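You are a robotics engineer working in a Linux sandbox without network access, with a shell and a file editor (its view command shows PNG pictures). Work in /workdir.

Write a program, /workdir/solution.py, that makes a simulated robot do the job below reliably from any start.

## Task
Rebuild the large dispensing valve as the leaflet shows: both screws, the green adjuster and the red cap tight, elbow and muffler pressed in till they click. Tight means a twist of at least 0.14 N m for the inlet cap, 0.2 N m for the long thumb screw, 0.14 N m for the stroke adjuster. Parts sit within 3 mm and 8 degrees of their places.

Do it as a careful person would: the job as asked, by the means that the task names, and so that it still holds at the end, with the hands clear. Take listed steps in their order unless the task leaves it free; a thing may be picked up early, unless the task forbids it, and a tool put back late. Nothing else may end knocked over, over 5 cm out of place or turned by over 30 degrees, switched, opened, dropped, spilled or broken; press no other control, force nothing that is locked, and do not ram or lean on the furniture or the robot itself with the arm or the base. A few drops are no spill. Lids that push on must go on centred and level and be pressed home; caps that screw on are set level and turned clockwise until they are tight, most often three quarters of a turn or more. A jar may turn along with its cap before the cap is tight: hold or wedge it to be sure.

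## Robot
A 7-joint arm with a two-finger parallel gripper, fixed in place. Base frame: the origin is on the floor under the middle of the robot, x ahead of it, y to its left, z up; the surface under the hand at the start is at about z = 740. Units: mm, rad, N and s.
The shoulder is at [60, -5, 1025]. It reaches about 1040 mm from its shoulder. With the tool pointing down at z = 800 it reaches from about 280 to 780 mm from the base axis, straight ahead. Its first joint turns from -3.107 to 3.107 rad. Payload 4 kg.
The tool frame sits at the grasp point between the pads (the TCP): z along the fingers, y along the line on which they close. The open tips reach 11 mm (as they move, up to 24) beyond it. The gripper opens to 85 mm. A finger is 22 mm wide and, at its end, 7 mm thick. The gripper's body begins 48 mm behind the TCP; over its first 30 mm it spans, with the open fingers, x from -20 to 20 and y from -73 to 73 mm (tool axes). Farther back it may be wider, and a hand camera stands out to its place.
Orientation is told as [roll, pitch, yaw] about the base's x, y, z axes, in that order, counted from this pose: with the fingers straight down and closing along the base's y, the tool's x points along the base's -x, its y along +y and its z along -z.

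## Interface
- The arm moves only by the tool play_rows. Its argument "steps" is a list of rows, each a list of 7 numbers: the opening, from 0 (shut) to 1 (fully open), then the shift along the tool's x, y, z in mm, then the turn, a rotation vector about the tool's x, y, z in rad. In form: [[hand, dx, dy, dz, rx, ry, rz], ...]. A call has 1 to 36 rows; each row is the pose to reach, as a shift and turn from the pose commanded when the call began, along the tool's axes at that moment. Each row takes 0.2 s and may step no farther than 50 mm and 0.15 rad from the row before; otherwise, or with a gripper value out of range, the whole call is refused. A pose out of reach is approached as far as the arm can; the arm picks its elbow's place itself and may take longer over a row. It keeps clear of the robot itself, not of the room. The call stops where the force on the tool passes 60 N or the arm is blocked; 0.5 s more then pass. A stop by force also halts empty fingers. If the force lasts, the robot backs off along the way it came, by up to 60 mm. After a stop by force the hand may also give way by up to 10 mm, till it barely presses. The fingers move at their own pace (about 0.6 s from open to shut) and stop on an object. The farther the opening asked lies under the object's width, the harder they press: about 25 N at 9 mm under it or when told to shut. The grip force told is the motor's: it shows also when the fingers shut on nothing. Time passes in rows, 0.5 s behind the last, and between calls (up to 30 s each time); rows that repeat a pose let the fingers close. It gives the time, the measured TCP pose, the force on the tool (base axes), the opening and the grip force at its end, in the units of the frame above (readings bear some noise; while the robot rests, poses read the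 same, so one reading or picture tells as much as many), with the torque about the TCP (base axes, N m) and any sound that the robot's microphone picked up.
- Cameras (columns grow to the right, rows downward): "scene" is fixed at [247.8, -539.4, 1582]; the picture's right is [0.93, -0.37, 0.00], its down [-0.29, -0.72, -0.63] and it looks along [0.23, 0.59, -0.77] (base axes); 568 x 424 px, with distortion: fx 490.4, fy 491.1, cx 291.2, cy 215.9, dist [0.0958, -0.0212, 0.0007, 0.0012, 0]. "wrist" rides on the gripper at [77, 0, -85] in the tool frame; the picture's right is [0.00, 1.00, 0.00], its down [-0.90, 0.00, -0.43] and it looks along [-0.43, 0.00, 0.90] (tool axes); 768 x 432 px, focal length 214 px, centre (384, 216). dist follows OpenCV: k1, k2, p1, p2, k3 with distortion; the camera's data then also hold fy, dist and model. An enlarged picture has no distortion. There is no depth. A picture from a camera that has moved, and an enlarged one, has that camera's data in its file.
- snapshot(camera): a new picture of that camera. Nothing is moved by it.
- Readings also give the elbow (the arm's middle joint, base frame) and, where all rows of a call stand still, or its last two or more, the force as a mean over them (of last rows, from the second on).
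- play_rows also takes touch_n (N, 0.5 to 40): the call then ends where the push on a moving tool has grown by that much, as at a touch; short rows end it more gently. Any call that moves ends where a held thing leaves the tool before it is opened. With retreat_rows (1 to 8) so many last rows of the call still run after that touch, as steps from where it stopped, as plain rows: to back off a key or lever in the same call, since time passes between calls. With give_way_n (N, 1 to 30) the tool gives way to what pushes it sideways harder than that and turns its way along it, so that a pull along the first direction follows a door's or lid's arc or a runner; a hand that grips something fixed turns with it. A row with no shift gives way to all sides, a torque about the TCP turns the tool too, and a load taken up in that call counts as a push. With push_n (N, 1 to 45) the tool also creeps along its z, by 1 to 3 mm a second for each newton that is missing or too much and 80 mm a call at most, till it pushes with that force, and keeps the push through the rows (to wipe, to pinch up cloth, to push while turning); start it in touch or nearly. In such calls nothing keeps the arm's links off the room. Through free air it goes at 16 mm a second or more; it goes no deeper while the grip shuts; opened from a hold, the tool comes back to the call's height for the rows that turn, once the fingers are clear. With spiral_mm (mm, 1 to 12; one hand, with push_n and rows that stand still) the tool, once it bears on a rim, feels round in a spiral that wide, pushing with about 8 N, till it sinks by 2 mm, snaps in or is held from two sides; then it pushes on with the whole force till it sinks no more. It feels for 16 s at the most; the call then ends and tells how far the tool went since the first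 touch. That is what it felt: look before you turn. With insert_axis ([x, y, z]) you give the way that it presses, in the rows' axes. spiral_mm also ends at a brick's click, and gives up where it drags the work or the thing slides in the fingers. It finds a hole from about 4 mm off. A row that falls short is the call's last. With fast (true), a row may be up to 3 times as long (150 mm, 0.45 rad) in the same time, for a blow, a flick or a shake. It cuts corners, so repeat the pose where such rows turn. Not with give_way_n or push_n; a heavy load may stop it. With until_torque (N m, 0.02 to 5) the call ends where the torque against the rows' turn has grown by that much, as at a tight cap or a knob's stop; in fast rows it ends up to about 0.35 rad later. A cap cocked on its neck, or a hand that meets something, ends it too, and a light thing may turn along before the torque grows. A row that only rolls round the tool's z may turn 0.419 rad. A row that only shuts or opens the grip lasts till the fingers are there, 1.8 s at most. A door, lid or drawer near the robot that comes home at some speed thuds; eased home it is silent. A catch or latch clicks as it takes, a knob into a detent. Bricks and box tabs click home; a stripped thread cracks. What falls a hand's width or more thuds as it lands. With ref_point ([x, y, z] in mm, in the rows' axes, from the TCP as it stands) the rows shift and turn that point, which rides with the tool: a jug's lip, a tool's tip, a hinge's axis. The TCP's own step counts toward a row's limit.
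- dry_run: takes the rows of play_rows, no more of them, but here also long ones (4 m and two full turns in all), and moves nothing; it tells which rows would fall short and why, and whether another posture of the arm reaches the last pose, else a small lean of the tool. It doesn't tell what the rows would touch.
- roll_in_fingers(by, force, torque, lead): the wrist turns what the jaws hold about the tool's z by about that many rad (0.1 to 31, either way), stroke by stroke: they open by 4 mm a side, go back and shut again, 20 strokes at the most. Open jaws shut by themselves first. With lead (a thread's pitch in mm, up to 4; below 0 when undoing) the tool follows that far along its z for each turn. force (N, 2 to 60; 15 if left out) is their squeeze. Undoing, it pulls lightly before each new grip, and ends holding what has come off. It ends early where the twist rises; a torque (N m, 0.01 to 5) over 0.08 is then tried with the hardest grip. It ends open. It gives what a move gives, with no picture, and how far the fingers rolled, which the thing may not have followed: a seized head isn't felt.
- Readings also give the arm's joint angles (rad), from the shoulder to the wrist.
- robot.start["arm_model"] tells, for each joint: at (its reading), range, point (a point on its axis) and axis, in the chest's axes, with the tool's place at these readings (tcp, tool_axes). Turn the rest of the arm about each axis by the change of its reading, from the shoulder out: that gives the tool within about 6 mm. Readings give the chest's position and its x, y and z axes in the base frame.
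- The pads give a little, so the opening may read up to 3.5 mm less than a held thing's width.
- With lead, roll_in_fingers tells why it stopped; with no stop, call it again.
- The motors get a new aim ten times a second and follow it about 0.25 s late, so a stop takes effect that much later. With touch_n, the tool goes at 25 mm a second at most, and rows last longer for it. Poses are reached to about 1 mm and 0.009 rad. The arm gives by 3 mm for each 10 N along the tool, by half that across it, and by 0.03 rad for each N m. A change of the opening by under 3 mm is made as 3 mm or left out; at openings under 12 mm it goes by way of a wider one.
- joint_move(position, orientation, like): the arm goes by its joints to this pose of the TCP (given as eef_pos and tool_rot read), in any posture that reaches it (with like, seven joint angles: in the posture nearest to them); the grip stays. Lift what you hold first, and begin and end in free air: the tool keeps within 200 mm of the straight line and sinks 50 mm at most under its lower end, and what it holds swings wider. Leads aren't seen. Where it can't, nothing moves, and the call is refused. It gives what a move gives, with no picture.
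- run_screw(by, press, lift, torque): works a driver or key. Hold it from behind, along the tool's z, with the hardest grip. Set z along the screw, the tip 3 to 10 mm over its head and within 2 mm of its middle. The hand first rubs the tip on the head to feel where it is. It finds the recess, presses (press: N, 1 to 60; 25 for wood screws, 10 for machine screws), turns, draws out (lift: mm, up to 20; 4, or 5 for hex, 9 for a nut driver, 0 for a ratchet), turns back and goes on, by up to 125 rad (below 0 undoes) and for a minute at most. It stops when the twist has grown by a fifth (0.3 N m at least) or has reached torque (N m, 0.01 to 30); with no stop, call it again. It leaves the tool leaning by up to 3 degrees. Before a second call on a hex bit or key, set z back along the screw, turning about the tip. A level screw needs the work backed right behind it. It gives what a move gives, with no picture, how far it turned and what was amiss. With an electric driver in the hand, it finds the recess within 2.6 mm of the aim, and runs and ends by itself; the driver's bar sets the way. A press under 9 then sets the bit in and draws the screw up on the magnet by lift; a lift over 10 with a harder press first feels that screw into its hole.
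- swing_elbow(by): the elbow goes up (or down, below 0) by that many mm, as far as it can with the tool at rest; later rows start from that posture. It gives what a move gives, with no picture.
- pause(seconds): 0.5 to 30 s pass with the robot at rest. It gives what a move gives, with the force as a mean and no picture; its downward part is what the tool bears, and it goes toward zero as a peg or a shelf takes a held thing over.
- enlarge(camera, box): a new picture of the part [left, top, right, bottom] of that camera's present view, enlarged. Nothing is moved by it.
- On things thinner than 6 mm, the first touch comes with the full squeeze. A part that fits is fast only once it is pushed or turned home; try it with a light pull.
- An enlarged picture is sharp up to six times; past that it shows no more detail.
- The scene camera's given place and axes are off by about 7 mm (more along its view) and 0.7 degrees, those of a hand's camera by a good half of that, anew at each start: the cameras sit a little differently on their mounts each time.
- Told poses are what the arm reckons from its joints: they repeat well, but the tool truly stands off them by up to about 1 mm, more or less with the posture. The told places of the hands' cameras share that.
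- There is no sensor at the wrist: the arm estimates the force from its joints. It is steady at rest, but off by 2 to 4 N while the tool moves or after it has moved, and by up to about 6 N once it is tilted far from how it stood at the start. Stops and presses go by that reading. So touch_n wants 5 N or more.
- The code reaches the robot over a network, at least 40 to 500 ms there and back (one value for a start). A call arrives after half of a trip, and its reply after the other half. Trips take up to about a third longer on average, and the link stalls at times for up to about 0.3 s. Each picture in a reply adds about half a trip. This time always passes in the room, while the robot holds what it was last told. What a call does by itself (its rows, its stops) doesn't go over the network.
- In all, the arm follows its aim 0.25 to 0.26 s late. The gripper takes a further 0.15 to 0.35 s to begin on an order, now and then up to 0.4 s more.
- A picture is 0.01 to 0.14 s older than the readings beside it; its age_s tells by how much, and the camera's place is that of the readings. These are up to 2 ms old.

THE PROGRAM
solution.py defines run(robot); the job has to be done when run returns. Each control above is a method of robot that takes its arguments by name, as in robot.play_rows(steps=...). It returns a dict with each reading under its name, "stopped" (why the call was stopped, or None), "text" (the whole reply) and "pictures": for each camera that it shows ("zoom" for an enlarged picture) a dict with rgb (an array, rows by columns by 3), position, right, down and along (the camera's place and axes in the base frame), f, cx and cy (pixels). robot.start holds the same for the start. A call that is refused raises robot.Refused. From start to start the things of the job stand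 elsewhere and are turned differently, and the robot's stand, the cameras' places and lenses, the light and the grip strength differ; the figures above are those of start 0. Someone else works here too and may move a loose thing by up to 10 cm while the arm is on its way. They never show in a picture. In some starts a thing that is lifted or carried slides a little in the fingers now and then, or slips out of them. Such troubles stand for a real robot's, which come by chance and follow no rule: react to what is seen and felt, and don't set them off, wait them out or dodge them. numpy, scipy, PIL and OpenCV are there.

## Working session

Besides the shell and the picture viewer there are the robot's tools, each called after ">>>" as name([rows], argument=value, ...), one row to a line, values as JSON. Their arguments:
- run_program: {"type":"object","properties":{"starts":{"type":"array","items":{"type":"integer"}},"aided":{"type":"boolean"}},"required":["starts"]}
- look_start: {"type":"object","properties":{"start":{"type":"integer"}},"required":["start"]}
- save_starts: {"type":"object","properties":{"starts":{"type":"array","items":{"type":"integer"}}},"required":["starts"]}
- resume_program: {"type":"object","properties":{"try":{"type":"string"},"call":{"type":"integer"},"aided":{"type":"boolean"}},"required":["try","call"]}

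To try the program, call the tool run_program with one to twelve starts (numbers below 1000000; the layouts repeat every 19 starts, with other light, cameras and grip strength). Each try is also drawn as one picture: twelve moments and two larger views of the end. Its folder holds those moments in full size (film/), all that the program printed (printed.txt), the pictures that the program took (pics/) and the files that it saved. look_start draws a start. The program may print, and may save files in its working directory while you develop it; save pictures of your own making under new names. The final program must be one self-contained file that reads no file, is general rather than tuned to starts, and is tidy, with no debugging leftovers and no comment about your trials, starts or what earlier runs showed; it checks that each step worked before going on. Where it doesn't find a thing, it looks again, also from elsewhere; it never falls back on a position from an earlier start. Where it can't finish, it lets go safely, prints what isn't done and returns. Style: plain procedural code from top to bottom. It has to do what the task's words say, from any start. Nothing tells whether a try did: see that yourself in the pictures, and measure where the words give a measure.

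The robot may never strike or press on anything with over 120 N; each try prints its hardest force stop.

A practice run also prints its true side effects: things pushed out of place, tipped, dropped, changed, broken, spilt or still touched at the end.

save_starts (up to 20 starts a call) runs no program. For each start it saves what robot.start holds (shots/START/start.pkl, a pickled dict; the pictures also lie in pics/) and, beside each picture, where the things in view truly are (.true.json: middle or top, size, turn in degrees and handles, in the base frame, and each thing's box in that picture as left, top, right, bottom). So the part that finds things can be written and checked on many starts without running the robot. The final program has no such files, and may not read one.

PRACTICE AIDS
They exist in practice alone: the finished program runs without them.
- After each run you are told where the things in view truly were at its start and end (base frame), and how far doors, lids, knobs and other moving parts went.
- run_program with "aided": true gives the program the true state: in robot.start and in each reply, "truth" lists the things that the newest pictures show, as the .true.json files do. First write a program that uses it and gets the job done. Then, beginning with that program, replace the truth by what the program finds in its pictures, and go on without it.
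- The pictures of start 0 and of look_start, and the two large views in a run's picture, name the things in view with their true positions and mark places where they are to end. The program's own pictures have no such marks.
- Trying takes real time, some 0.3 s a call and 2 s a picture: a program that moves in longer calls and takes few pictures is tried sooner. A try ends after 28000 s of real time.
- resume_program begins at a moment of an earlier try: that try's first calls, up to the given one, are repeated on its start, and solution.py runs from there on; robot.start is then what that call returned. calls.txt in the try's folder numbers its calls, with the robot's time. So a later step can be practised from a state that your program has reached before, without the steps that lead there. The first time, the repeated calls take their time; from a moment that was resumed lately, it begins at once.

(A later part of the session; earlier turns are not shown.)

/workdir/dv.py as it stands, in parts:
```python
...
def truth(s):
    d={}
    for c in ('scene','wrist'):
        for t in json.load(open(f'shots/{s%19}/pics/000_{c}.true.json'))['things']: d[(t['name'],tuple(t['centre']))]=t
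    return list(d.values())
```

```bash
cd /workdir && cat src/c_parts.py src/d_fit.py lib1.py dv.py tr.py meas.py
```

```text
# ---------------------------------------------------------------- the things of the job
# A part's frame has its origin under its foot and z up, as the part sits in the finished valve.
# The valve's frame has its origin in the mouth of the bore, and x towards the inlet.

def ring(colour, radius, height, *holes):
    return shape([turned(colour, (radius - 1, 0), (radius, 1), (radius, height - 1), (radius - 1, height))], holes, 1.0)


def through(height, radius, chamfer, colour=None):
    return hole(0, 0, height, radius, chamfer, colour=colour), hole(0, 0, 0, radius, chamfer, facing=-1)


def pair(x, z, radius, chamfer):
    return [hole(side * x, 0, z, radius, chamfer) for side in (-1, 1)]


def dowels(foot, top):
    return [turned(None, (2.4, foot), (2.4, top - 1), (1.4, top), at=(side * 23, 0, 0)) for side in (-1, 1)]


def rack(height, holes):
    tabs = [block("white", (side * 84 - 6, side * 84 + 6), (-15, 15), (0, 2)) for side in (-1, 1)]
    bolts = [turned(None, (4.2, 2), (4.2, 6), at=(side * 84, 0, 0)) for side in (-1, 1)]
    return shape([block("white", (-78, 78), (-15, 15), (0, height))] + tabs + bolts,
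                 [hole(x, 0, height, radius, 0.9) for x, radius in holes], 2.5)


SIDEWAYS = spin([0, PI / 2, 0])
VALVE_HEIGHT, INLET_X, SCREW_X, BLUE_X, RED_X = 72.0, 83.0, 35.0, -70.0, -100.0
MODELS = {
    "valve": shape(
        [block("dark", (-60, 115.5), (-42, 42), (-72, -65.5)), block("metal", (-42, 100), (-22, 22), (-40, 0)),
         turned("brass", (10.2, 0), (10.2, 17.6), at=(INLET_X, 0, 0))] + dowels(0, 22)
        + [turned(None, (4.2, -65.5), (4.2, -60.5), at=(x, y, 0)) for x in (-49, 104.5) for y in (-31.2, 31.2)],
        [hole(0, 0, 0, 11, 1), hole(INLET_X, 0, 17.6, 8.1)] + pair(SCREW_X, 0, 3.3, 0.75), 2.5),
    "low rack": rack(19, [(-60, 4.2), (0, 3.2), (60, 4.2)]),
    "tall rack": rack(44, [(-62, 3.3), (0, 3.2), (62, 3.3)]),
    "strainer": shape([turned("metal", (6.2, 0), (7.1, 1), (7.1, 24)), turned("brass", (7.2, 24), (7.2, 28))],
                      [hole(0, 0, 28, 4.9, colour="metal")], 1.0),
    "cap": shape([turned("red", (14, 0), (14, 28.8), (12.8, 30))], [hole(0, 0, 0, 10.5, colour="red", facing=-1)], 1.2),
    "seat": ring("slate", 10.5, 18, hole(0, 0, 18, 3.4, 2.9, 3.3, "dark"), hole(0, 0, 0, 3.3, facing=-1)),
    "lantern ring": ring("brass", 10.5, 15, *through(15, 3.4, 1.5)),
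    "packing": ring("white", 10.5, 12, *through(12, 3.3, 1.5)),
    "plate": shape([block("tan", (-42, 42), (-22, 22), (0, 12))],
                   [hole(0, 0, 12, 11, 0.9)] + pair(23, 12, 2.8, 0.6) + pair(SCREW_X, 12, 3.4, 0.6), 2.0),
    "cylinder": shape([block("metal", (-42, 42), (-22, 22), (0, 46))] + dowels(46, 54),
                      [hole(0, 0, 46, 15, 1.1, colour="metal")] + pair(SCREW_X, 46, 3.4, 0.8), 2.0),
    "buffer ring": ring("orange", 14, 12, *through(12, 7.8, 0.5)),
    "piston": shape(
        [turned("metal", (0.6, 0), (2.95, 4.7), (2.95, 56)),
         turned("metal", (13.6, 56), (14.6, 57), (14.6, 59.7), (14.6, 65.3), (14.6, 68), (13.6, 69)),
         turned("metal", (7, 69), (7, 92.8), (5.8, 94))], (), 1.5),
    "spring": shape([turned("blue", (9.85, 1.2), (9.85, 24.8))],
                    [hole(0, 0, 24.8, 7.6), hole(0, 0, 1.2, 7.6, facing=-1)], 1.0),
    "cup": shape([turned("yellow", (12.6, 0), (12.6, 9.9), (11.4, 11))],
                 [hole(0, 0, 0, 10.3, colour="yellow", facing=-1)], 1.0),
    "cover": shape(
        [block("dark", (-42, 42), (-22, 22), (0, 26)), block("dark", (-112, -42), (-22, 22), (0, 12)),
         turned("metal", (8.7, 26), (8.7, 31))]
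        + [turned(None, (radius, 12), (radius, 22), at=(x, 0, 0)) for x, radius in ((BLUE_X, 7.5), (RED_X, 8.5))]
        + [turned("blue", (6.7, 24.5), (6.7, 27), at=(BLUE_X, 0, 0)),
           turned("red", (7.7, 24.5), (7.7, 27), at=(RED_X, 0, 0))],
        [hole(0, 0, 31, 4.1, 1.1), hole(BLUE_X, 0, 27, 2.9, 0.7), hole(RED_X, 0, 27, 3.9, 0.7)]
        + pair(SCREW_X, 26, 3.4, 1.1), 2.0),
    "screw": shape([turned("metal", (2.2, 0), (2.95, 1), (2.95, 93)), turned("metal", (6, 93), (6, 105)),
                    turned("metal", (12.2, 105), (12.2, 118.2), (11.4, 119))], (), 1.5),
    "adjuster": shape([turned("metal", (2.9, 0), (3.85, 1), (3.85, 9.3)), turned("metal", (7.05, 9.3), (7.05, 37.2)),
                       turned("green", (14.1, 37.2), (14.1, 51), (13.1, 52))], (), 1.2),
    "elbow": shape([turned("metal", (2.2, 0), (3, 1), (3, 13)), turned("blue", (6.5, 13), (6.5, 35.8), (5.3, 37)),
                    turned("blue", (5.5, 0), (5.5, 16), at=(0, 0, 30.3), axes=SIDEWAYS),
                    turned("metal", (4.9, 16), (4.9, 18.9), at=(0, 0, 30.3), axes=SIDEWAYS)], (), 1.0),
    "muffler": shape([turned("dark", (3.1, 0), (3.9, 1), (3.9, 13)), turned("dark", (8.85, 13), (8.85, 20)),
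                      turned("white", (8.55, 20), (8.55, 45), (6.6, 47))], (), 1.2),
}


# ---------------------------------------------------------------- fitting shapes to pictures

def view_of(picture):
    axes = np.array([picture["right"], picture["down"], picture["along"]], float).T
    told = pose_of(picture["position"], Rotation.from_matrix(axes).as_matrix())
    return SimpleNamespace(rgb=picture["rgb"], told=told, pose=told @ state.mount, f=picture["f"],
                           centre=np.array([picture["cx"], picture["cy"]]) - 0.5, fields={}, maps=None)


def project(view, points):
    local = unapply(view.pose, points)
    return local[..., :2] / np.maximum(local[..., 2:], 1.0) * view.f + view.centre


def on_plane(view, pixels, z):
    """Where the rays through pixels meet the level plane at height z."""
    flat = (np.asarray(pixels, float) - view.centre) / view.f
    rays = np.concatenate([flat, np.ones(flat.shape[:-1] + (1,))], -1) @ view.pose[:3, :3].T
    return view.pose[:3, 3] + rays * (z - view.pose[2, 3]) / np.minimum(rays[..., 2:], -1e-3)


def in_frame(view, pixels, margin=3):
    return ((pixels > margin) & (pixels < np.array(view.rgb.shape[1::-1]) - 1 - margin)).all(axis=-1)


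def pixels_per_mm(view, point):
    return view.f / unapply(view.pose, point)[2]


def sample(image, pixels):
    flat = pixels.reshape(-1, pixels.shape[-2], 2).astype(np.float32)
    values = cv2.remap(image, flat[..., 0], flat[..., 1], cv2.INTER_LINEAR, borderMode=cv2.BORDER_CONSTANT)
    return values.reshape(pixels.shape[:-1] + image.shape[2:])


def edge_field(view, blur):
    """The picture's edges as (cos, sin) of twice their direction, about 1 long on a clear edge."""
    if blur not in view.fields:
        smooth = cv2.GaussianBlur(np.sqrt(view.rgb.astype(np.float32) + 8), (0, 0), blur)
        dx, dy = (cv2.Sobel(smooth, cv2.CV_32F, *order) / 8 for order in ((1, 0), (0, 1)))
        xx, yy, xy = (dx * dx).sum(axis=2), (dy * dy).sum(axis=2), (dx * dy).sum(axis=2)
        floor = max(4 * float(np.median(xx + yy)), (0.16 / blur) ** 2)
        scale = cv2.dilate(xx + yy, np.ones((2 * round(1.2 * blur) + 1,) * 2, np.uint8)) + floor
        view.fields[blur] = SimpleNamespace(smooth=smooth, floor=floor,
                                            turns=np.dstack([xx - yy, 2 * xy]) / scale[..., None])
    return view.fields[blur]


def seen_edges(view, model, pose, covers=()):
    """A placed model's visible edge points, their pixels and their normals in the picture."""
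    eye = view.pose[:3, 3]
    points, along = outline(model, unapply(pose, eye))
    points, along = apply(pose, points), along @ pose[:3, :3].T
    pixels = project(view, points)
    step = project(view, points + 0.1 * along) - pixels
    keep = np.linalg.norm(step, axis=1) > 0.03 * pixels_per_mm(view, pose[:3, 3])
    for other, other_pose in covers:
        keep &= in_sight(other, unapply(other_pose, points), unapply(other_pose, eye))
    return points[keep], pixels[keep], unit(step[keep])[:, ::-1] * [1, -1]


def edge_scores(view, pixels, normals, shifts, blur):
    """How well the edges match the picture, for each shift (in pixels) of them all."""
    moved = pixels + shifts[:, None]
    turns = np.c_[normals[:, 0] ** 2 - normals[:, 1] ** 2, 2 * normals[:, 0] * normals[:, 1]]
    total = (sample(edge_field(view, blur).turns, moved) * turns).sum(axis=(1, 2))
    return total / np.maximum(in_frame(view, moved).sum(axis=1), 0.6 * len(pixels) + 1)


def edge_offsets(view, pixels, normals, reach):
    """How far along each normal the nearest clear edge lies, and how clear it is (0 to 1)."""
    field = edge_field(view, 1.0)
    steps = np.arange(-reach - 1.5, reach + 1.6, 0.5)
    values = sample(field.smooth, pixels[:, None] + steps[:, None] * normals[:, None])
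    slope = np.linalg.norm(values[:, 2:] - values[:, :-2], axis=2)
    before, here, after = slope[:, :-2], slope[:, 1:-1], slope[:, 2:]
    clear = here ** 2 / (here ** 2 + field.floor) * (here >= before) * (here > after)
    best = (clear * here ** 0.3 * np.exp(-(steps[2:-2] / reach) ** 2)).argmax(axis=1)
    before, here, after, clear = (values[np.arange(len(best)), best] for values in (before, here, after, clear))
    offsets = steps[2:-2][best] + 0.25 * (after - before) / np.maximum(2 * here - before - after, 1e-6)
    return offsets * (clear > 0), clear * in_frame(view, pixels, reach + 2)


def edge_equations(view, model, pose, reach, covers=()):
    """For each edge point: its place, its miss in pixels, that miss per mm of motion, and a weight."""
    points, pixels, normals = seen_edges(view, model, pose, covers)
    keep = in_frame(view, pixels)
    if keep.sum() < 8:
        return np.zeros((0, 3)), np.zeros(0), np.zeros((0, 3)), np.zeros(0)
    points, pixels, normals = points[keep], pixels[keep], normals[keep]
    misses, clear = edge_offsets(view, pixels, normals, reach)
    local = unapply(view.pose, points)
    rates = np.c_[normals, -(normals * local[:, :2]).sum(axis=1) / local[:, 2]] * view.f / local[:, 2:]
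    return points, misses, rates @ view.pose[:3, :3].T, clear / (1 + (2.5 * misses / reach) ** 2) ** 2


def moved_by(pose, motion, frame):
    """The pose after a shift and a turn (six numbers) along and about a frame's axes."""
    return frame @ pose_of(motion[:3], spin(motion[3:])) @ np.linalg.inv(frame) @ pose


def refine(views, model, pose, spread, frame=None, reaches=(5, 4, 3, 2, 2), covers=(), prior=None):
    """Fits a pose to the edges; spread tells how far it may stray from the prior, in the frame's axes.

    Returns the pose and the share of the model's edges that the pictures bear out.
    """
    frame = pose_of(pose[:3, 3]) if frame is None else frame
    prior = pose if prior is None else prior
    stiffness = np.diag(np.array(spread, float) ** -2)
    for reach in reaches:
        stray = np.linalg.inv(frame) @ pose @ np.linalg.inv(prior) @ frame
        matrix = stiffness.copy()
        pull = -stiffness @ np.r_[stray[:3, 3], Rotation.from_matrix(stray[:3, :3]).as_rotvec()]
        matches = [np.zeros(1)]
        for view in views:
            points, misses, rates, weights = edge_equations(view, model, pose, reach, covers)
            rates = rates @ frame[:3, :3]
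            rows = np.c_[rates, np.cross(unapply(frame, points), rates)]
            matrix += 0.3 * (rows.T * weights) @ rows
            pull += 0.3 * (rows.T * weights) @ misses
            matches.append(np.sqrt(weights))
        pose = moved_by(pose, np.linalg.solve(matrix, pull), frame)
    return pose, float(np.concatenate(matches).mean())


def grid_shifts(reach, step):
    ticks = np.arange(-round(reach / step), round(reach / step) + 1) * step
    shifts = np.stack(np.meshgrid(ticks, ticks), -1).reshape(-1, 2)
    return shifts[np.hypot(*shifts.T) <= reach + 0.5 * step]


def search(view, model, poses, reach, covers=(), across=np.eye(3)[:2]):
    """The best of some poses, each tried all over a disc (radius reach, spanned by across)."""
    scale = pixels_per_mm(view, poses[0][:3, 3])
    blur = float(np.clip(round(reach * scale / 25), 1, 3))
    shifts = grid_shifts(reach, max(1.2 * blur / scale, reach / 24)) @ across
    best, best_score = poses[0], -1.0
    for pose in poses:
        points, pixels, normals = seen_edges(view, model, pose, covers)
        if len(points) < 8:
            continue
        middle, some = points.mean(axis=0), slice(None, None, 1 + len(points) // 260)
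        in_picture = project(view, middle + shifts) - project(view, middle)
        scores = edge_scores(view, pixels[some], normals[some], in_picture, blur)
        if scores.max() > best_score:
            best, best_score = pose_of(shifts[scores.argmax()]) @ pose, float(scores.max())
    return best, best_score

import math, pickle
import numpy as np
from scipy.spatial.transform import Rotation as Rot
DOWN=np.diag([-1.,1.,-1.])
CAM=np.array([77,0,-85.])
CR=np.array([[0,1,0],[-0.9025,0,-0.4308],[-0.4308,0,0.9025]]).T
SH=np.array([60,0,1025.])
def Rz(a): return Rot.from_rotvec([0,0,a]).as_matrix()
def Ry(a): return Rot.from_rotvec([0,a,0]).as_matrix()
def tool(yaw,tilt): return Rz(yaw)@Ry(tilt)@DOWN
class S: pass
def told(): return np.array(S.r['eef_pos']),Rot.from_euler('xyz',S.r['tool_rot']).as_matrix()@DOWN
def init(robot):
    S.robot=robot; S.r=robot.start; S.hand=1.0; S.p,S.R=told(); S.tilt=0.; S.yaw=2*math.pi*round((math.atan2(S.p[1],S.p[0]-60)+S.r["joint angles"][6]+math.pi)/(2*math.pi))
def go(p,yaw=None,tilt=None,hand=None,step=40,hold=1,**kw):
    if hand is not None: S.hand=hand
    yaw=S.yaw if yaw is None else yaw; tilt=S.tilt if tilt is None else tilt
    p=np.array(p,float)
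    n=max(1,math.ceil(max(np.linalg.norm(p-S.p)/step,math.hypot(yaw-S.yaw,tilt-S.tilt)/0.135)))
    path=[(S.p+(p-S.p)*k/n,tool(S.yaw+(yaw-S.yaw)*k/n,S.tilt+(tilt-S.tilt)*k/n)) for k in range(1,n+1)]
    path+=path[-1:]*hold
    for i in range(0,len(path),21):
        rows=[[S.hand,*(S.R.T@(q-S.p)),*Rot.from_matrix(S.R.T@Q).as_rotvec()] for q,Q in path[i:i+21]]
        S.r=S.robot.play_rows(steps=np.array(rows).tolist(),**kw)
        S.p,S.R=path[i:i+21][-1]
        if S.r['stopped']:
            S.p,S.R=told(); break
    S.yaw,S.tilt=yaw,tilt
    return S.r
def zoom_at(P,k):
    p,R=told(); d=(np.array(P)-p-R@CAM)@(R@CR)
    u,v=d[:2]/d[2]*214.2+[384,216]; w=384/k;h=216/k
    u=min(max(u,w),768-w); v=min(max(v,h),432-h)
    return S.robot.enlarge(camera='wrist',box=[float(u-w),float(v-h),float(u+w),float(v+h)])['pictures']['zoom']
def save(name,pic,**kw):
    pickle.dump(dict(pic=pic,eef=S.r['eef_pos'],rot=S.r['tool_rot'],q=S.r['joint angles'],**kw),open(name+'.pkl','wb'))
import pickle, numpy as np
from PIL import Image
def LP(run,n): return pickle.load(open(f'runs/{run}/{n}.pkl','rb'))
def sheet(ims,out,cols=2,scale=1.0):
    ims=[Image.fromarray(np.ascontiguousarray(i)) if isinstance(i,np.ndarray) else i for i in ims]
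    w=int(max(i.width for i in ims)*scale); h=int(max(i.height for i in ims)*scale)
    rows=(len(ims)+cols-1)//cols
    M=Image.new('RGB',(w*cols,h*rows))
    for k,i in enumerate(ims): M.paste(i.resize((int(i.width*scale),int(i.height*scale)),Image.LANCZOS),((k%cols)*w,(k//cols)*h))
    M.save(out)
import cv2, json
SURV={s:f'007_start{s}' for s in (0,1,3,18)}|{s:f'008_start{s}' for s in (2,4,5,9,13,14,15,16)}
def truth(s):
    d={}
    for c in ('scene','wrist'):
        for t in json.load(open(f'shots/{s%19}/pics/000_{c}.true.json'))['things']: d[(t['name'],tuple(t['centre']))]=t
    return list(d.values())
from meas import *
NM={'carbide seat':'seat','lantern ring':'lantern ring','stem packing':'packing','isolator plate':'plate','air cylinder':'cylinder','buffer ring':'buffer ring','closing spring':'spring','spring cup':'cup','cylinder cover':'cover','inlet strainer':'strainer','needle piston':'piston','inlet cap':'cap','long thumb screw':'screw','stroke adjuster':'adjuster','air elbow':'elbow','exhaust muffler':'muffler'}
def tposes(t):
    n=NM[t['name']]; c=np.array(t['centre']); y=math.radians(t['yaw']); H=t['size'][2]
    if t['tilt']==0:
        R=spin([0,0,y]); o=c-[0,0,H/2]
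        if n=='cover': return n,[pose_of(o-R[:,0]*35,R@spin([0,0,PI]))]
        return n,[pose_of(o,R)]
    out=[]
    for a in np.radians(np.arange(0,360,90)):
      for roll in ((PI/2,-PI/2) if n=='elbow' else (0,)):
        R=spin([0,0,y+a])@spin([0,math.radians(t['tilt']),0])@spin([0,0,roll])
        out.append(pose_of(c-R[:,2]*H/2-(R[:,0]*6.2 if n=='elbow' else 0),R))
    return n,out
from dv import *
import sys
G={}
exec(open('src/a_head.py').read()+open('src/b_shape.py').read()+open('src/c_parts.py').read()+open('src/d_fit.py').read(),globals())
state=SimpleNamespace(mount=pose_of([0.04,0.24,-5.1],spin([-0.0015,0.01015,-0.0035])))
def overlay(view,model,pose,im=None,col=(255,0,255),k=1):
    if im is None: im=cv2.resize(view.rgb,None,fx=k,fy=k,interpolation=cv2.INTER_CUBIC)
    _,px,_=seen_edges(view,model,pose)
    for u,v in (px+.5)*k-.5: cv2.circle(im,(int(round(u*16)),int(round(v*16))),12,col,-1,cv2.LINE_AA,4)
    return im
def fit_dims(build,d0,groups,spread,iters=(5,4,3,2,2,2),free=None,prior=0.7):
    """groups: list of [views, pose]; fits dims and poses jointly"""
    d=dict(d0); names=free or list(d)
    for reach in iters:
        m=build(**d); rows=[];ms=[];ws=[]
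        n=len(names)+6*len(groups)
        for gi,(views,pose) in enumerate(groups):
            for v in views:
                pts,mis,rates,w=edge_equations(v,m,pose,reach)
                J=np.zeros((len(pts),n))
                eye=unapply(pose,v.pose[:3,3])
                for j,nm in enumerate(names):
                    e=0.01; m2=build(**(d|{nm:d[nm]+e}))
                    p2=apply(pose,outline(m2,eye)[0])
                    from scipy.spatial import cKDTree
                    dist,ix=cKDTree(p2).query(pts); dp=(p2[ix]-pts)*(dist<0.05)[:,None]
                    J[:,j]=(dp*rates).sum(1)/e
                J[:,len(names)+6*gi:][:,:6]=np.c_[rates,np.cross(pts-pose[:3,3],rates)]
                rows.append(J);ms.append(mis);ws.append(w)
        J=np.vstack(rows);ms=np.concatenate(ms);ws=np.concatenate(ws)
        H=(J.T*ws)@J*0.3+np.diag(np.r_[np.ones(len(names))*prior**-2,np.tile(np.array(spread,float)**-2,len(groups))])
        x=np.linalg.solve(H,0.3*(J.T*ws)@ms)
        for j,nm in enumerate(names): d[nm]+=x[j]
        for gi,g in enumerate(groups): g[1]=moved_by(g[1],x[len(names)+6*gi:][:6],pose_of(g[1][:3,3]))
    sd=np.sqrt(np.diag(np.linalg.inv(H)))
    print(' '.join(f'{nm}={d[nm]:.2f}({sd[j]:.2f})' for j,nm in enumerate(names)),'| match',np.sqrt(ws).mean().round(2))
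    return d
```

View /workdir/start0/pics/000_scene.png

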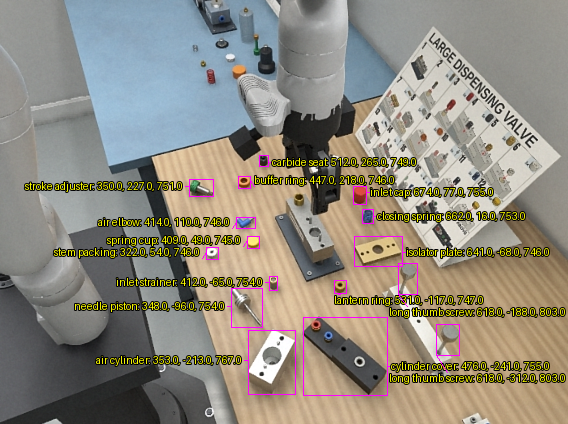

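```bash
cd /workdir && cat m_col.py t1.py && python3 -c "
from dv import *
import json
for s in (0,15):
    for t in truth(s): print(s,t)
"; ls runs; ls runs/007_start0
```

```text
from tr import *
state.mount=np.eye(4)
D={}
def add(k,v): D.setdefault(k,[]).append(v)
for s,run in SURV.items():
    views=[view_of(LP(run,'s%d'%k)['pic']) for k in range(9)]
    allp=np.vstack([v.rgb[::8,::8].reshape(-1,3) for v in views[3:6]]).astype(float)
    w=np.median(allp,0); print(s,w,np.round(np.log(w[[0,2]]/w[1]),2),[int(np.median(v.rgb[...,1])) for v in views])
    for v in views:
        im=np.log(cv2.GaussianBlur(v.rgb.astype('f'),(0,0),0.8)+6)
        F=np.dstack([im[...,0]-im[...,1],im[...,2]-im[...,1],im[...,1]])
        lw=np.log(w+6); F[...,0]-=lw[0]-lw[1]; F[...,1]-=lw[2]-lw[1]
        m=np.hypot(F[...,0],F[...,1])<0.1
        F-=np.median(F[m],0)
        for t in truth(s):
            n,ps=tposes(t); M=MODELS[n]
            if not in_frame(v,project(v,apply(ps[0],M.hull))).all(): continue
            p,sc=search(v,M,ps,9)
            if sc<0.3: continue
            vis=in_sight(M,M.skin,unapply(p,v.pose[:3,3]))
            val=sample(F,project(v,apply(p,M.skin[vis])))
            for c in set(M.colours[vis]): add((c,n),val[M.colours[vis]==c])
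            if n=='cap': add(('wood',''),sample(F,project(v,p[:3,3]+circle(45,0,5)[0])))
for k in sorted(D):
    a=np.vstack(D[k]); print(k,len(D[k]),*[np.round(np.percentile(a[:,j],[10,30,50,70,90]),2) for j in range(3)])
pickle.dump(D,open('col.pkl','wb'))
def run(robot):
    init(robot)
    T={'seat':(512,265,749),'lantern':(531,-117,747),'packing':(322,54,746),'plate':(641,-68,746),'cylinder':(353,-213,767),'buffer':(447,218,746),'spring':(662,16,753),'cup':(409,49,745),'cover':(476,-241,755),'strainer':(412,-65,754),'piston':(348,-96,754),'cap':(674,77,755),'screw':(618,-312,830),'adjuster':(350,227,751),'elbow':(414,110,746),'muffler':(672,187,749),'low':(618,250,755),'tall':(618,-250,780)}
    go([450,S.p[1],1060],math.pi/2,0)
    for j,(yaw,tilt,off) in enumerate([(math.pi/2,0,10),(1.5*math.pi,0,-120),(math.pi,0.2,30)]):
        for n,c in sorted(T.items(),key=lambda a:a[1][1]*(1-2*(j%2))):
            c=np.array(c,float); R=tool(yaw,tilt)
            p=c-tool(yaw,0)[:,0]*(off if off>0 else 0); p[2]=915 if n not in ('screw',) else 935
            if off<0: p=p+tool(yaw,0)[:,0]*70
            go(p,yaw,tilt)
            k=3 if n in('cover','low','tall') else 4 if n in ('plate','cylinder','piston','screw') else 6
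            save(n+str(j),zoom_at(c,k))
0 {'name': 'carbide seat', 'centre': [512.0, 265.0, 749.0], 'size': [21.0, 21.0, 18.0], 'yaw': -171.0, 'tilt': 0, 'foot_top_z': [740.0, 758.0], 'box': [558, 185, 574, 197]}
0 {'name': 'lantern ring', 'centre': [531.0, -117.0, 747.0], 'size': [21.0, 21.0, 15.0], 'yaw': -157.0, 'tilt': 0, 'foot_top_z': [740.0, 755.0], 'box': [382, 193, 392, 204]}
0 {'name': 'stem packing', 'centre': [322.0, 54.0, 746.0], 'size': [21.0, 21.0, 12.0], 'yaw': 122.0, 'tilt': 0, 'foot_top_z': [740.0, 752.0], 'box': [478, 80, 493, 94]}
0 {'name': 'isolator plate', 'centre': [641.0, -68.0, 746.0], 'size': [84.0, 44.0, 12.0], 'yaw': -3.0, 'tilt': 0, 'foot_top_z': [740.0, 752.0], 'box': [396, 225, 419, 258]}
0 {'name': 'air cylinder', 'centre': [353.0, -213.0, 767.0], 'size': [84.0, 44.0, 54.0], 'yaw': 40.0, 'tilt': 0, 'foot_top_z': [740.0, 794.0], 'box': [301, 73, 360, 136]}
0 {'name': 'buffer ring', 'centre': [447.0, 218.0, 746.0], 'size': [28.0, 28.0, 12.0], 'yaw': 150.0, 'tilt': 0, 'foot_top_z': [740.0, 752.0], 'box': [545, 152, 563, 167]}
0 {'name': 'closing spring', 'centre': [662.0, 16.0, 753.0], 'size': [20.0, 20.0, 26.0], 'yaw': -165.0, 'tilt': 0, 'foot_top_z': [740.0, 766.0], 'box': [436, 244, 447, 257]}
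0 {'name': 'spring cup', 'centre': [409.0, 49.0, 745.0], 'size': [25.0, 25.0, 11.0], 'yaw': -129.0, 'tilt': 0, 'foot_top_z': [740.0, 751.0], 'box': [466, 133, 481, 147]}
0 {'name': 'cylinder cover', 'centre': [476.0, -241.0, 755.0], 'size': [154.0, 44.0, 31.0], 'yaw': 113.0, 'tilt': 0, 'foot_top_z': [740.0, 771.0], 'box': [286, 148, 366, 200]}
0 {'name': 'inlet strainer', 'centre': [412.0, -65.0, 754.0], 'size': [15.0, 15.0, 28.0], 'yaw': 67.0, 'tilt': 0, 'foot_top_z': [740.0, 768.0], 'box': [411, 137, 420, 147]}
0 {'name': 'needle piston', 'centre': [348.0, -96.0, 754.0], 'size': [29.0, 29.0, 94.0], 'yaw': -165.0, 'tilt': 90, 'foot_top_z': [740.0, 769.0], 'box': [374, 90, 427, 112]}
0 {'name': 'inlet cap', 'centre': [674.0, 77.0, 755.0], 'size': [28.0, 28.0, 30.0], 'yaw': 119.0, 'tilt': 0, 'foot_top_z': [740.0, 770.0], 'box': [458, 247, 471, 252]}
0 {'name': 'long thumb screw', 'centre': [618.0, -188.0, 803.0], 'size': [25.0, 25.0, 119.0], 'yaw': -90.0, 'tilt': 0, 'foot_top_z': [744.0, 863.0], 'box': [343, 241, 357, 270]}
0 {'name': 'long thumb screw', 'centre': [618.0, -312.0, 803.0], 'size': [25.0, 25.0, 119.0], 'yaw': -90.0, 'tilt': 0, 'foot_top_z': [744.0, 863.0], 'box': [276, 241, 299, 265]}
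0 {'name': 'stroke adjuster', 'centre': [350.0, 227.0, 751.0], 'size': [28.0, 28.0, 52.0], 'yaw': -41.0, 'tilt': 76, 'foot_top_z': [731.0, 771.0], 'box': [562, 87, 602, 118]}
0 {'name': 'air elbow', 'centre': [414.0, 110.0, 746.0], 'size': [13.0, 26.0, 37.0], 'yaw': 109.0, 'tilt': 90, 'foot_top_z': [739.0, 753.0], 'box': [497, 131, 512, 153]}
15 {'name': 'carbide seat', 'centre': [663.0, 398.0, 749.0], 'size': [21.0, 21.0, 18.0], 'yaw': -104.0, 'tilt': 0, 'foot_top_z': [740.0, 758.0], 'box': [502, 244, 516, 256]}
15 {'name': 'lantern ring', 'centre': [626.0, 258.0, 747.0], 'size': [21.0, 21.0, 15.0], 'yaw': 109.0, 'tilt': 0, 'foot_top_z': [740.0, 755.0], 'box': [441, 229, 453, 241]}
15 {'name': 'stem packing', 'centre': [834.0, 400.0, 746.0], 'size': [21.0, 21.0, 12.0], 'yaw': 177.0, 'tilt': 0, 'foot_top_z': [740.0, 752.0]}
15 {'name': 'isolator plate', 'centre': [874.0, -148.0, 746.0], 'size': [84.0, 44.0, 12.0], 'yaw': 100.0, 'tilt': 0, 'foot_top_z': [740.0, 752.0]}
15 {'name': 'air cylinder', 'centre': [444.0, 113.0, 767.0], 'size': [84.0, 44.0, 54.0], 'yaw': 48.0, 'tilt': 0, 'foot_top_z': [740.0, 794.0], 'box': [347, 116, 406, 175]}
15 {'name': 'buffer ring', 'centre': [725.0, 163.0, 746.0], 'size': [28.0, 28.0, 12.0], 'yaw': -44.0, 'tilt': 0, 'foot_top_z': [740.0, 752.0], 'box': [394, 265, 406, 277]}
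15 {'name': 'closing spring', 'centre': [497.0, 359.0, 753.0], 'size': [20.0, 20.0, 26.0], 'yaw': 102.0, 'tilt': 0, 'foot_top_z': [740.0, 766.0], 'box': [504, 168, 522, 183]}
15 {'name': 'spring cup', 'centre': [455.0, 396.0, 745.0], 'size': [25.0, 25.0, 11.0], 'yaw': 83.0, 'tilt': 0, 'foot_top_z': [740.0, 751.0], 'box': [528, 143, 547, 159]}
15 {'name': 'cylinder cover', 'centre': [587.0, -134.0, 755.0], 'size': [154.0, 44.0, 31.0], 'yaw': -76.0, 'tilt': 0, 'foot_top_z': [740.0, 771.0], 'box': [214, 197, 296, 235]}
15 {'name': 'inlet strainer', 'centre': [667.0, 242.0, 754.0], 'size': [15.0, 15.0, 28.0], 'yaw': -69.0, 'tilt': 0, 'foot_top_z': [740.0, 768.0], 'box': [433, 246, 443, 259]}
15 {'name': 'needle piston', 'centre': [711.0, 115.0, 755.0], 'size': [29.0, 29.0, 94.0], 'yaw': 42.0, 'tilt': 90, 'foot_top_z': [737.0, 772.0], 'box': [362, 259, 394, 282]}
15 {'name': 'inlet cap', 'centre': [529.0, 234.0, 755.0], 'size': [28.0, 28.0, 30.0], 'yaw': -171.0, 'tilt': 0, 'foot_top_z': [740.0, 770.0], 'box': [433, 182, 452, 202]}
15 {'name': 'long thumb screw', 'centre': [718.0, -88.0, 803.0], 'size': [25.0, 25.0, 119.0], 'yaw': -90.0, 'tilt': 0, 'foot_top_z': [744.0, 863.0]}
15 {'name': 'long thumb screw', 'centre': [718.0, -212.0, 803.0], 'size': [25.0, 25.0, 119.0], 'yaw': -90.0, 'tilt': 0, 'foot_top_z': [744.0, 863.0], 'box': [189, 278, 227, 315]}
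15 {'name': 'stroke adjuster', 'centre': [407.0, 257.0, 751.0], 'size': [28.0, 28.0, 52.0], 'yaw': -121.0, 'tilt': 76, 'foot_top_z': [730.0, 771.0], 'box': [452, 108, 482, 139]}
15 {'name': 'air elbow', 'centre': [561.0, 13.0, 749.0], 'size': [13.0, 26.0, 37.0], 'yaw': 145.0, 'tilt': 90, 'foot_top_z': [738.0, 761.0], 'box': [320, 197, 338, 216]}
002_start0
003_start0
004_start0
005_start0
006_start0
007_start0
007_start1
007_start14
007_start15
007_start18
007_start2
007_start3
007_start4
007_start5
007_start6
007_start7
007_start9
008_start13
008_start14
008_start15
008_start16
008_start2
008_start4
008_start5
008_start9
009_start0
calls.txt
film
film.png
pics
printed.txt
s0.pkl
s1.pkl
s2.pkl
s3.pkl
s4.pkl
s5.pkl
s6.pkl
s7.pkl
s8.pkl
solution.py
```

```bash
cd /workdir && python3 -c "
import pickle
d=pickle.load(open('shots/0/start.pkl','rb'))
print(d.keys()); 
import pprint; pprint.pprint(d['arm_model']); print(d['text'][:1500])
for s in range(19):
    d=pickle.load(open(f'shots/{s}/start.pkl','rb')); print(s,d['eef_pos'],d['tool_rot'],d['joint angles'],d['chest position'])
"; cat runs/009_start0/calls.txt | head -8
```

```text
dict_keys(['stopped', 'text', 'time_s', 'eef_pos', 'tool_rot', 'contact_force', 'ft_torque', 'gripper_width', 'finger_force', 'joint angles', 'elbow', 'chest position', 'chest axes', 'pictures', 'arm_model'])
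{'at': [0.0014, 0.21729, 0.42324, 1.47201, -0.08919, 1.47027, -2.71905],
 'axis': [[0.0, 0.0, 1.0],
          [-0.0014, 1.0, 0.0],
          [-0.2156, -0.0003, -0.9765],
          [0.3998, 0.9123, -0.0886],
          [-0.9078, 0.4075, 0.0993],
          [0.4095, 0.9123, 0.0001],
          [-0.001, 0.0004, 1.0]],
 'point': [[60.0, 0.0, -128.4],
           [60.0, -5.4, 0.0],
           [105.4, -11.7, 205.4],
           [153.3, -5.8, 410.3],
           [345.0, -84.9, 389.0],
           [441.3, -127.9, 378.5],
           [441.5, -127.8, 211.1]],
 'range': [[-3.05433, 3.05433],
           [-2.19911, 2.19911],
           [-3.05433, 3.05433],
           [0.03491, 2.53073],
           [-3.05433, 3.05433],
           [-2.04204, 2.04204],
           [-3.05433, 3.05433]],
 'slides': [False, False, False, False, False, False, False],
 'tcp': [441.7, -127.9, 69.0],
 'tool_axes': [[-1.0, -0.0006, -0.001],
               [-0.0006, 1.0, -0.0004],
               [0.001, -0.0004, -1.0]]}
time_s: 0.0
eef_pos: [441.8, -127.6, 1094.0]
tool_rot: [0.0, -0.002, 0.002]
contact_force: [0.0, 0.0, 0.0]
ft_torque: [0.0, 0.0, 0.0]
gripper_width: 85.3
finger_force: 0.2
joint angles: [0.002, 0.218, 0.424, 1.471, -0.089, 1.47, -2.719]
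elbow: [153.0, -5.9, 1435.0]
chest position: [-0.0, -0.2, 1024.9]
chest axes: [[1.0, 0.0004, 0.0], [-0.0004, 1.0, 0.0], [0.0, 0.0, 1.0]]
0 [441.8, -127.6, 1094.0] [0.0, -0.002, 0.002] [0.002, 0.218, 0.424, 1.471, -0.089, 1.47, -2.719] [-0.0, -0.2, 1024.9]
1 [479.8, -255.2, 1017.9] [0.0, 0.0, 0.002] [-0.188, 0.49, 0.588, 1.37, -0.271, 1.361, -2.361] [0.0, -0.0, 1025.0]
2 [418.5, 85.4, 1117.5] [0.001, -0.002, 0.0] [-0.723, 0.442, -1.464, 1.463, 0.44, 1.621, 2.435] [-0.0, 0.1, 1024.8]
3 [470.2, -272.5, 1021.0] [0.0, 0.0, 0.0] [-0.286, 0.478, 0.492, 1.356, -0.223, 1.361, -2.363] [0.1, -0.0, 1025.0]
4 [266.0, 375.2, 1062.1] [0.0, 0.0, 0.0] [1.068, 0.286, 0.003, 1.466, -0.002, 1.389, 2.077] [0.1, 0.1, 1024.7]
5 [343.3, 305.7, 1096.8] [0.0, 0.0, 0.0] [0.784, 0.251, -0.047, 1.405, 0.01, 1.487, 2.311] [0.1, -0.1, 1024.6]
6 [425.2, 176.5, 1084.5] [0.0, 0.0, 0.0] [0.042, 0.269, -0.543, 1.463, 0.138, 1.449, 2.555] [-0.0, 0.1, 1024.8]
7 [400.5, 178.4, 1082.5] [0.0, 0.0, 0.0] [-0.03, 0.23, -0.646, 1.529, 0.138, 1.429, 2.517] [-0.1, 0.2, 1024.8]
8 [443.2, 121.1, 1094.5] [0.0, 0.002, 0.002] [-0.476, 0.435, -1.204, 1.431, 0.403, 1.548, 2.44] [0.0, 0.1, 1024.8]
9 [485.8, 242.7, 1075.5] [-0.002, 0.0, 0.002] [0.286, 0.466, -0.394, 1.196, 0.175, 1.515, 2.489] [-0.1, -0.0, 1024.6]
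10 [251.7, 280.3, 1110.0] [0.0, -0.001, 0.0] [0.965, 0.063, -0.002, 1.588, 0.002, 1.491, 2.173] [0.1, 0.1, 1024.9]
11 [396.1, 136.1, 1036.1] [0.0, 0.0, 0.0] [-0.403, 0.278, -0.998, 1.705, 0.243, 1.292, 2.498] [0.0, 0.1, 1024.8]
12 [398.8, 228.9, 1126.5] [0.0, 0.0, 0.0] [0.407, 0.239, -0.248, 1.333, 0.058, 1.576, 2.494] [0.0, -0.1, 1024.7]
13 [454.5, 71.5, 1110.4] [0.0, 0.001, 0.0] [-0.565, 0.389, -1.119, 1.389, 0.346, 1.576, 2.623] [0.0, 0.1, 1025.0]
14 [468.3, 275.9, 1034.7] [0.002, 0.0, 0.002] [0.412, 0.473, -0.295, 1.3, 0.134, 1.388, 2.443] [-0.1, -0.0, 1024.8]
15 [469.2, 126.2, 1052.7] [0.001, 0.0, 0.002] [-0.391, 0.49, -1.091, 1.466, 0.435, 1.443, 2.438] [0.0, 0.1, 1024.8]
16 [503.5, 19.7, 1051.1] [0.0, -0.001, 0.002] [-0.627, 0.553, -1.134, 1.419, 0.499, 1.48, 2.649] [-0.2, 0.1, 1024.9]
17 [240.3, 392.1, 1058.9] [0.0, 0.0, 0.0] [1.114, 0.297, -0.03, 1.463, 0.009, 1.382, 1.997] [-0.0, 0.1, 1024.8]
18 [449.1, -306.1, 1056.5] [-0.002, 0.0, 0.0] [-0.433, 0.457, 0.396, 1.253, -0.171, 1.461, -2.332] [-0.1, -0.0, 1025.0]
1 3.2 s play_rows
2 5.6 s play_rows
3 5.7 s enlarge
4 7.0 s play_rows
5 7.2 s enlarge
6 9.0 s play_rows
7 9.1 s enlarge
8 10.9 s play_rows
```

```bash
cd /workdir && python3 -c "
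from dv import *
import math
for s in range(19):
    T=truth(s)
    sc=sorted({tuple(t['centre'][:2]) for t in T if 'screw' in t['name']})
    far=sorted({(t['name'].split()[-1],round(math.hypot(t['centre'][0]-60,t['centre'][1]))) for t in T if math.hypot(t['centre'][0]-60,t['centre'][1])>660})
    near=sorted({(t['name'].split()[-1],round(math.hypot(t['centre'][0]-60,t['centre'][1]))) for t in T if math.hypot(t['centre'][0]-60,t['centre'][1])<280})
    print(s,[(x,y,round(math.hypot(x-60,y))) for x,y in sc],far,near)
"
```

```text
0 [(618.0, -312.0, 639), (618.0, -188.0, 589)] [] [('packing', 268)]
1 [(618.0, -162.0, 581), (618.0, -38.0, 559)] [('packing', 766)] [('ring', 257)]
2 [(618.0, -312.0, 639), (618.0, -188.0, 589)] [('seat', 714)] []
3 [(568.0, -312.0, 596), (568.0, -188.0, 542)] [('ring', 768)] [('strainer', 243)]
4 [(718.0, -162.0, 678), (718.0, -38.0, 659)] [('cup', 710), ('elbow', 696), ('packing', 862), ('screw', 678)] []
5 [(618.0, -312.0, 639), (618.0, -188.0, 589)] [('plate', 741)] []
6 [(568.0, -212.0, 550), (568.0, -88.0, 516)] [('ring', 713)] [('plate', 263)]
7 [(618.0, -312.0, 639), (618.0, -188.0, 589)] [] []
8 [(618.0, -312.0, 639), (618.0, -188.0, 589)] [] [('packing', 277), ('seat', 269)]
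9 [(718.0, -362.0, 751), (718.0, -238.0, 700)] [('elbow', 721), ('screw', 700), ('screw', 751), ('seat', 679), ('spring', 700)] []
10 [(618.0, -262.0, 616), (618.0, -138.0, 575)] [('ring', 759)] [('ring', 248)]
11 [(618.0, -262.0, 616), (618.0, -138.0, 575)] [('spring', 721)] [('ring', 263)]
12 [(668.0, -362.0, 708), (668.0, -238.0, 653)] [('screw', 708)] []
13 [(718.0, -212.0, 691), (718.0, -88.0, 664)] [('cylinder', 667), ('elbow', 795), ('screw', 664), ('screw', 691), ('seat', 690)] []
14 [(668.0, -312.0, 683), (668.0, -188.0, 636)] [('adjuster', 678), ('packing', 672), ('screw', 683)] []
15 [(718.0, -212.0, 691), (718.0, -88.0, 664)] [('packing', 871), ('piston', 661), ('plate', 827), ('ring', 685), ('screw', 664), ('screw', 691), ('seat', 723)] []
16 [(718.0, -262.0, 708), (718.0, -138.0, 672)] [('adjuster', 742), ('elbow', 794), ('ring', 683), ('screw', 672), ('screw', 708)] []
17 [(618.0, -162.0, 581), (618.0, -38.0, 559)] [('elbow', 725)] []
18 [(718.0, -362.0, 751), (718.0, -238.0, 700)] [('cover', 679), ('cylinder', 660), ('screw', 700), ('screw', 751), ('spring', 677)] []
```

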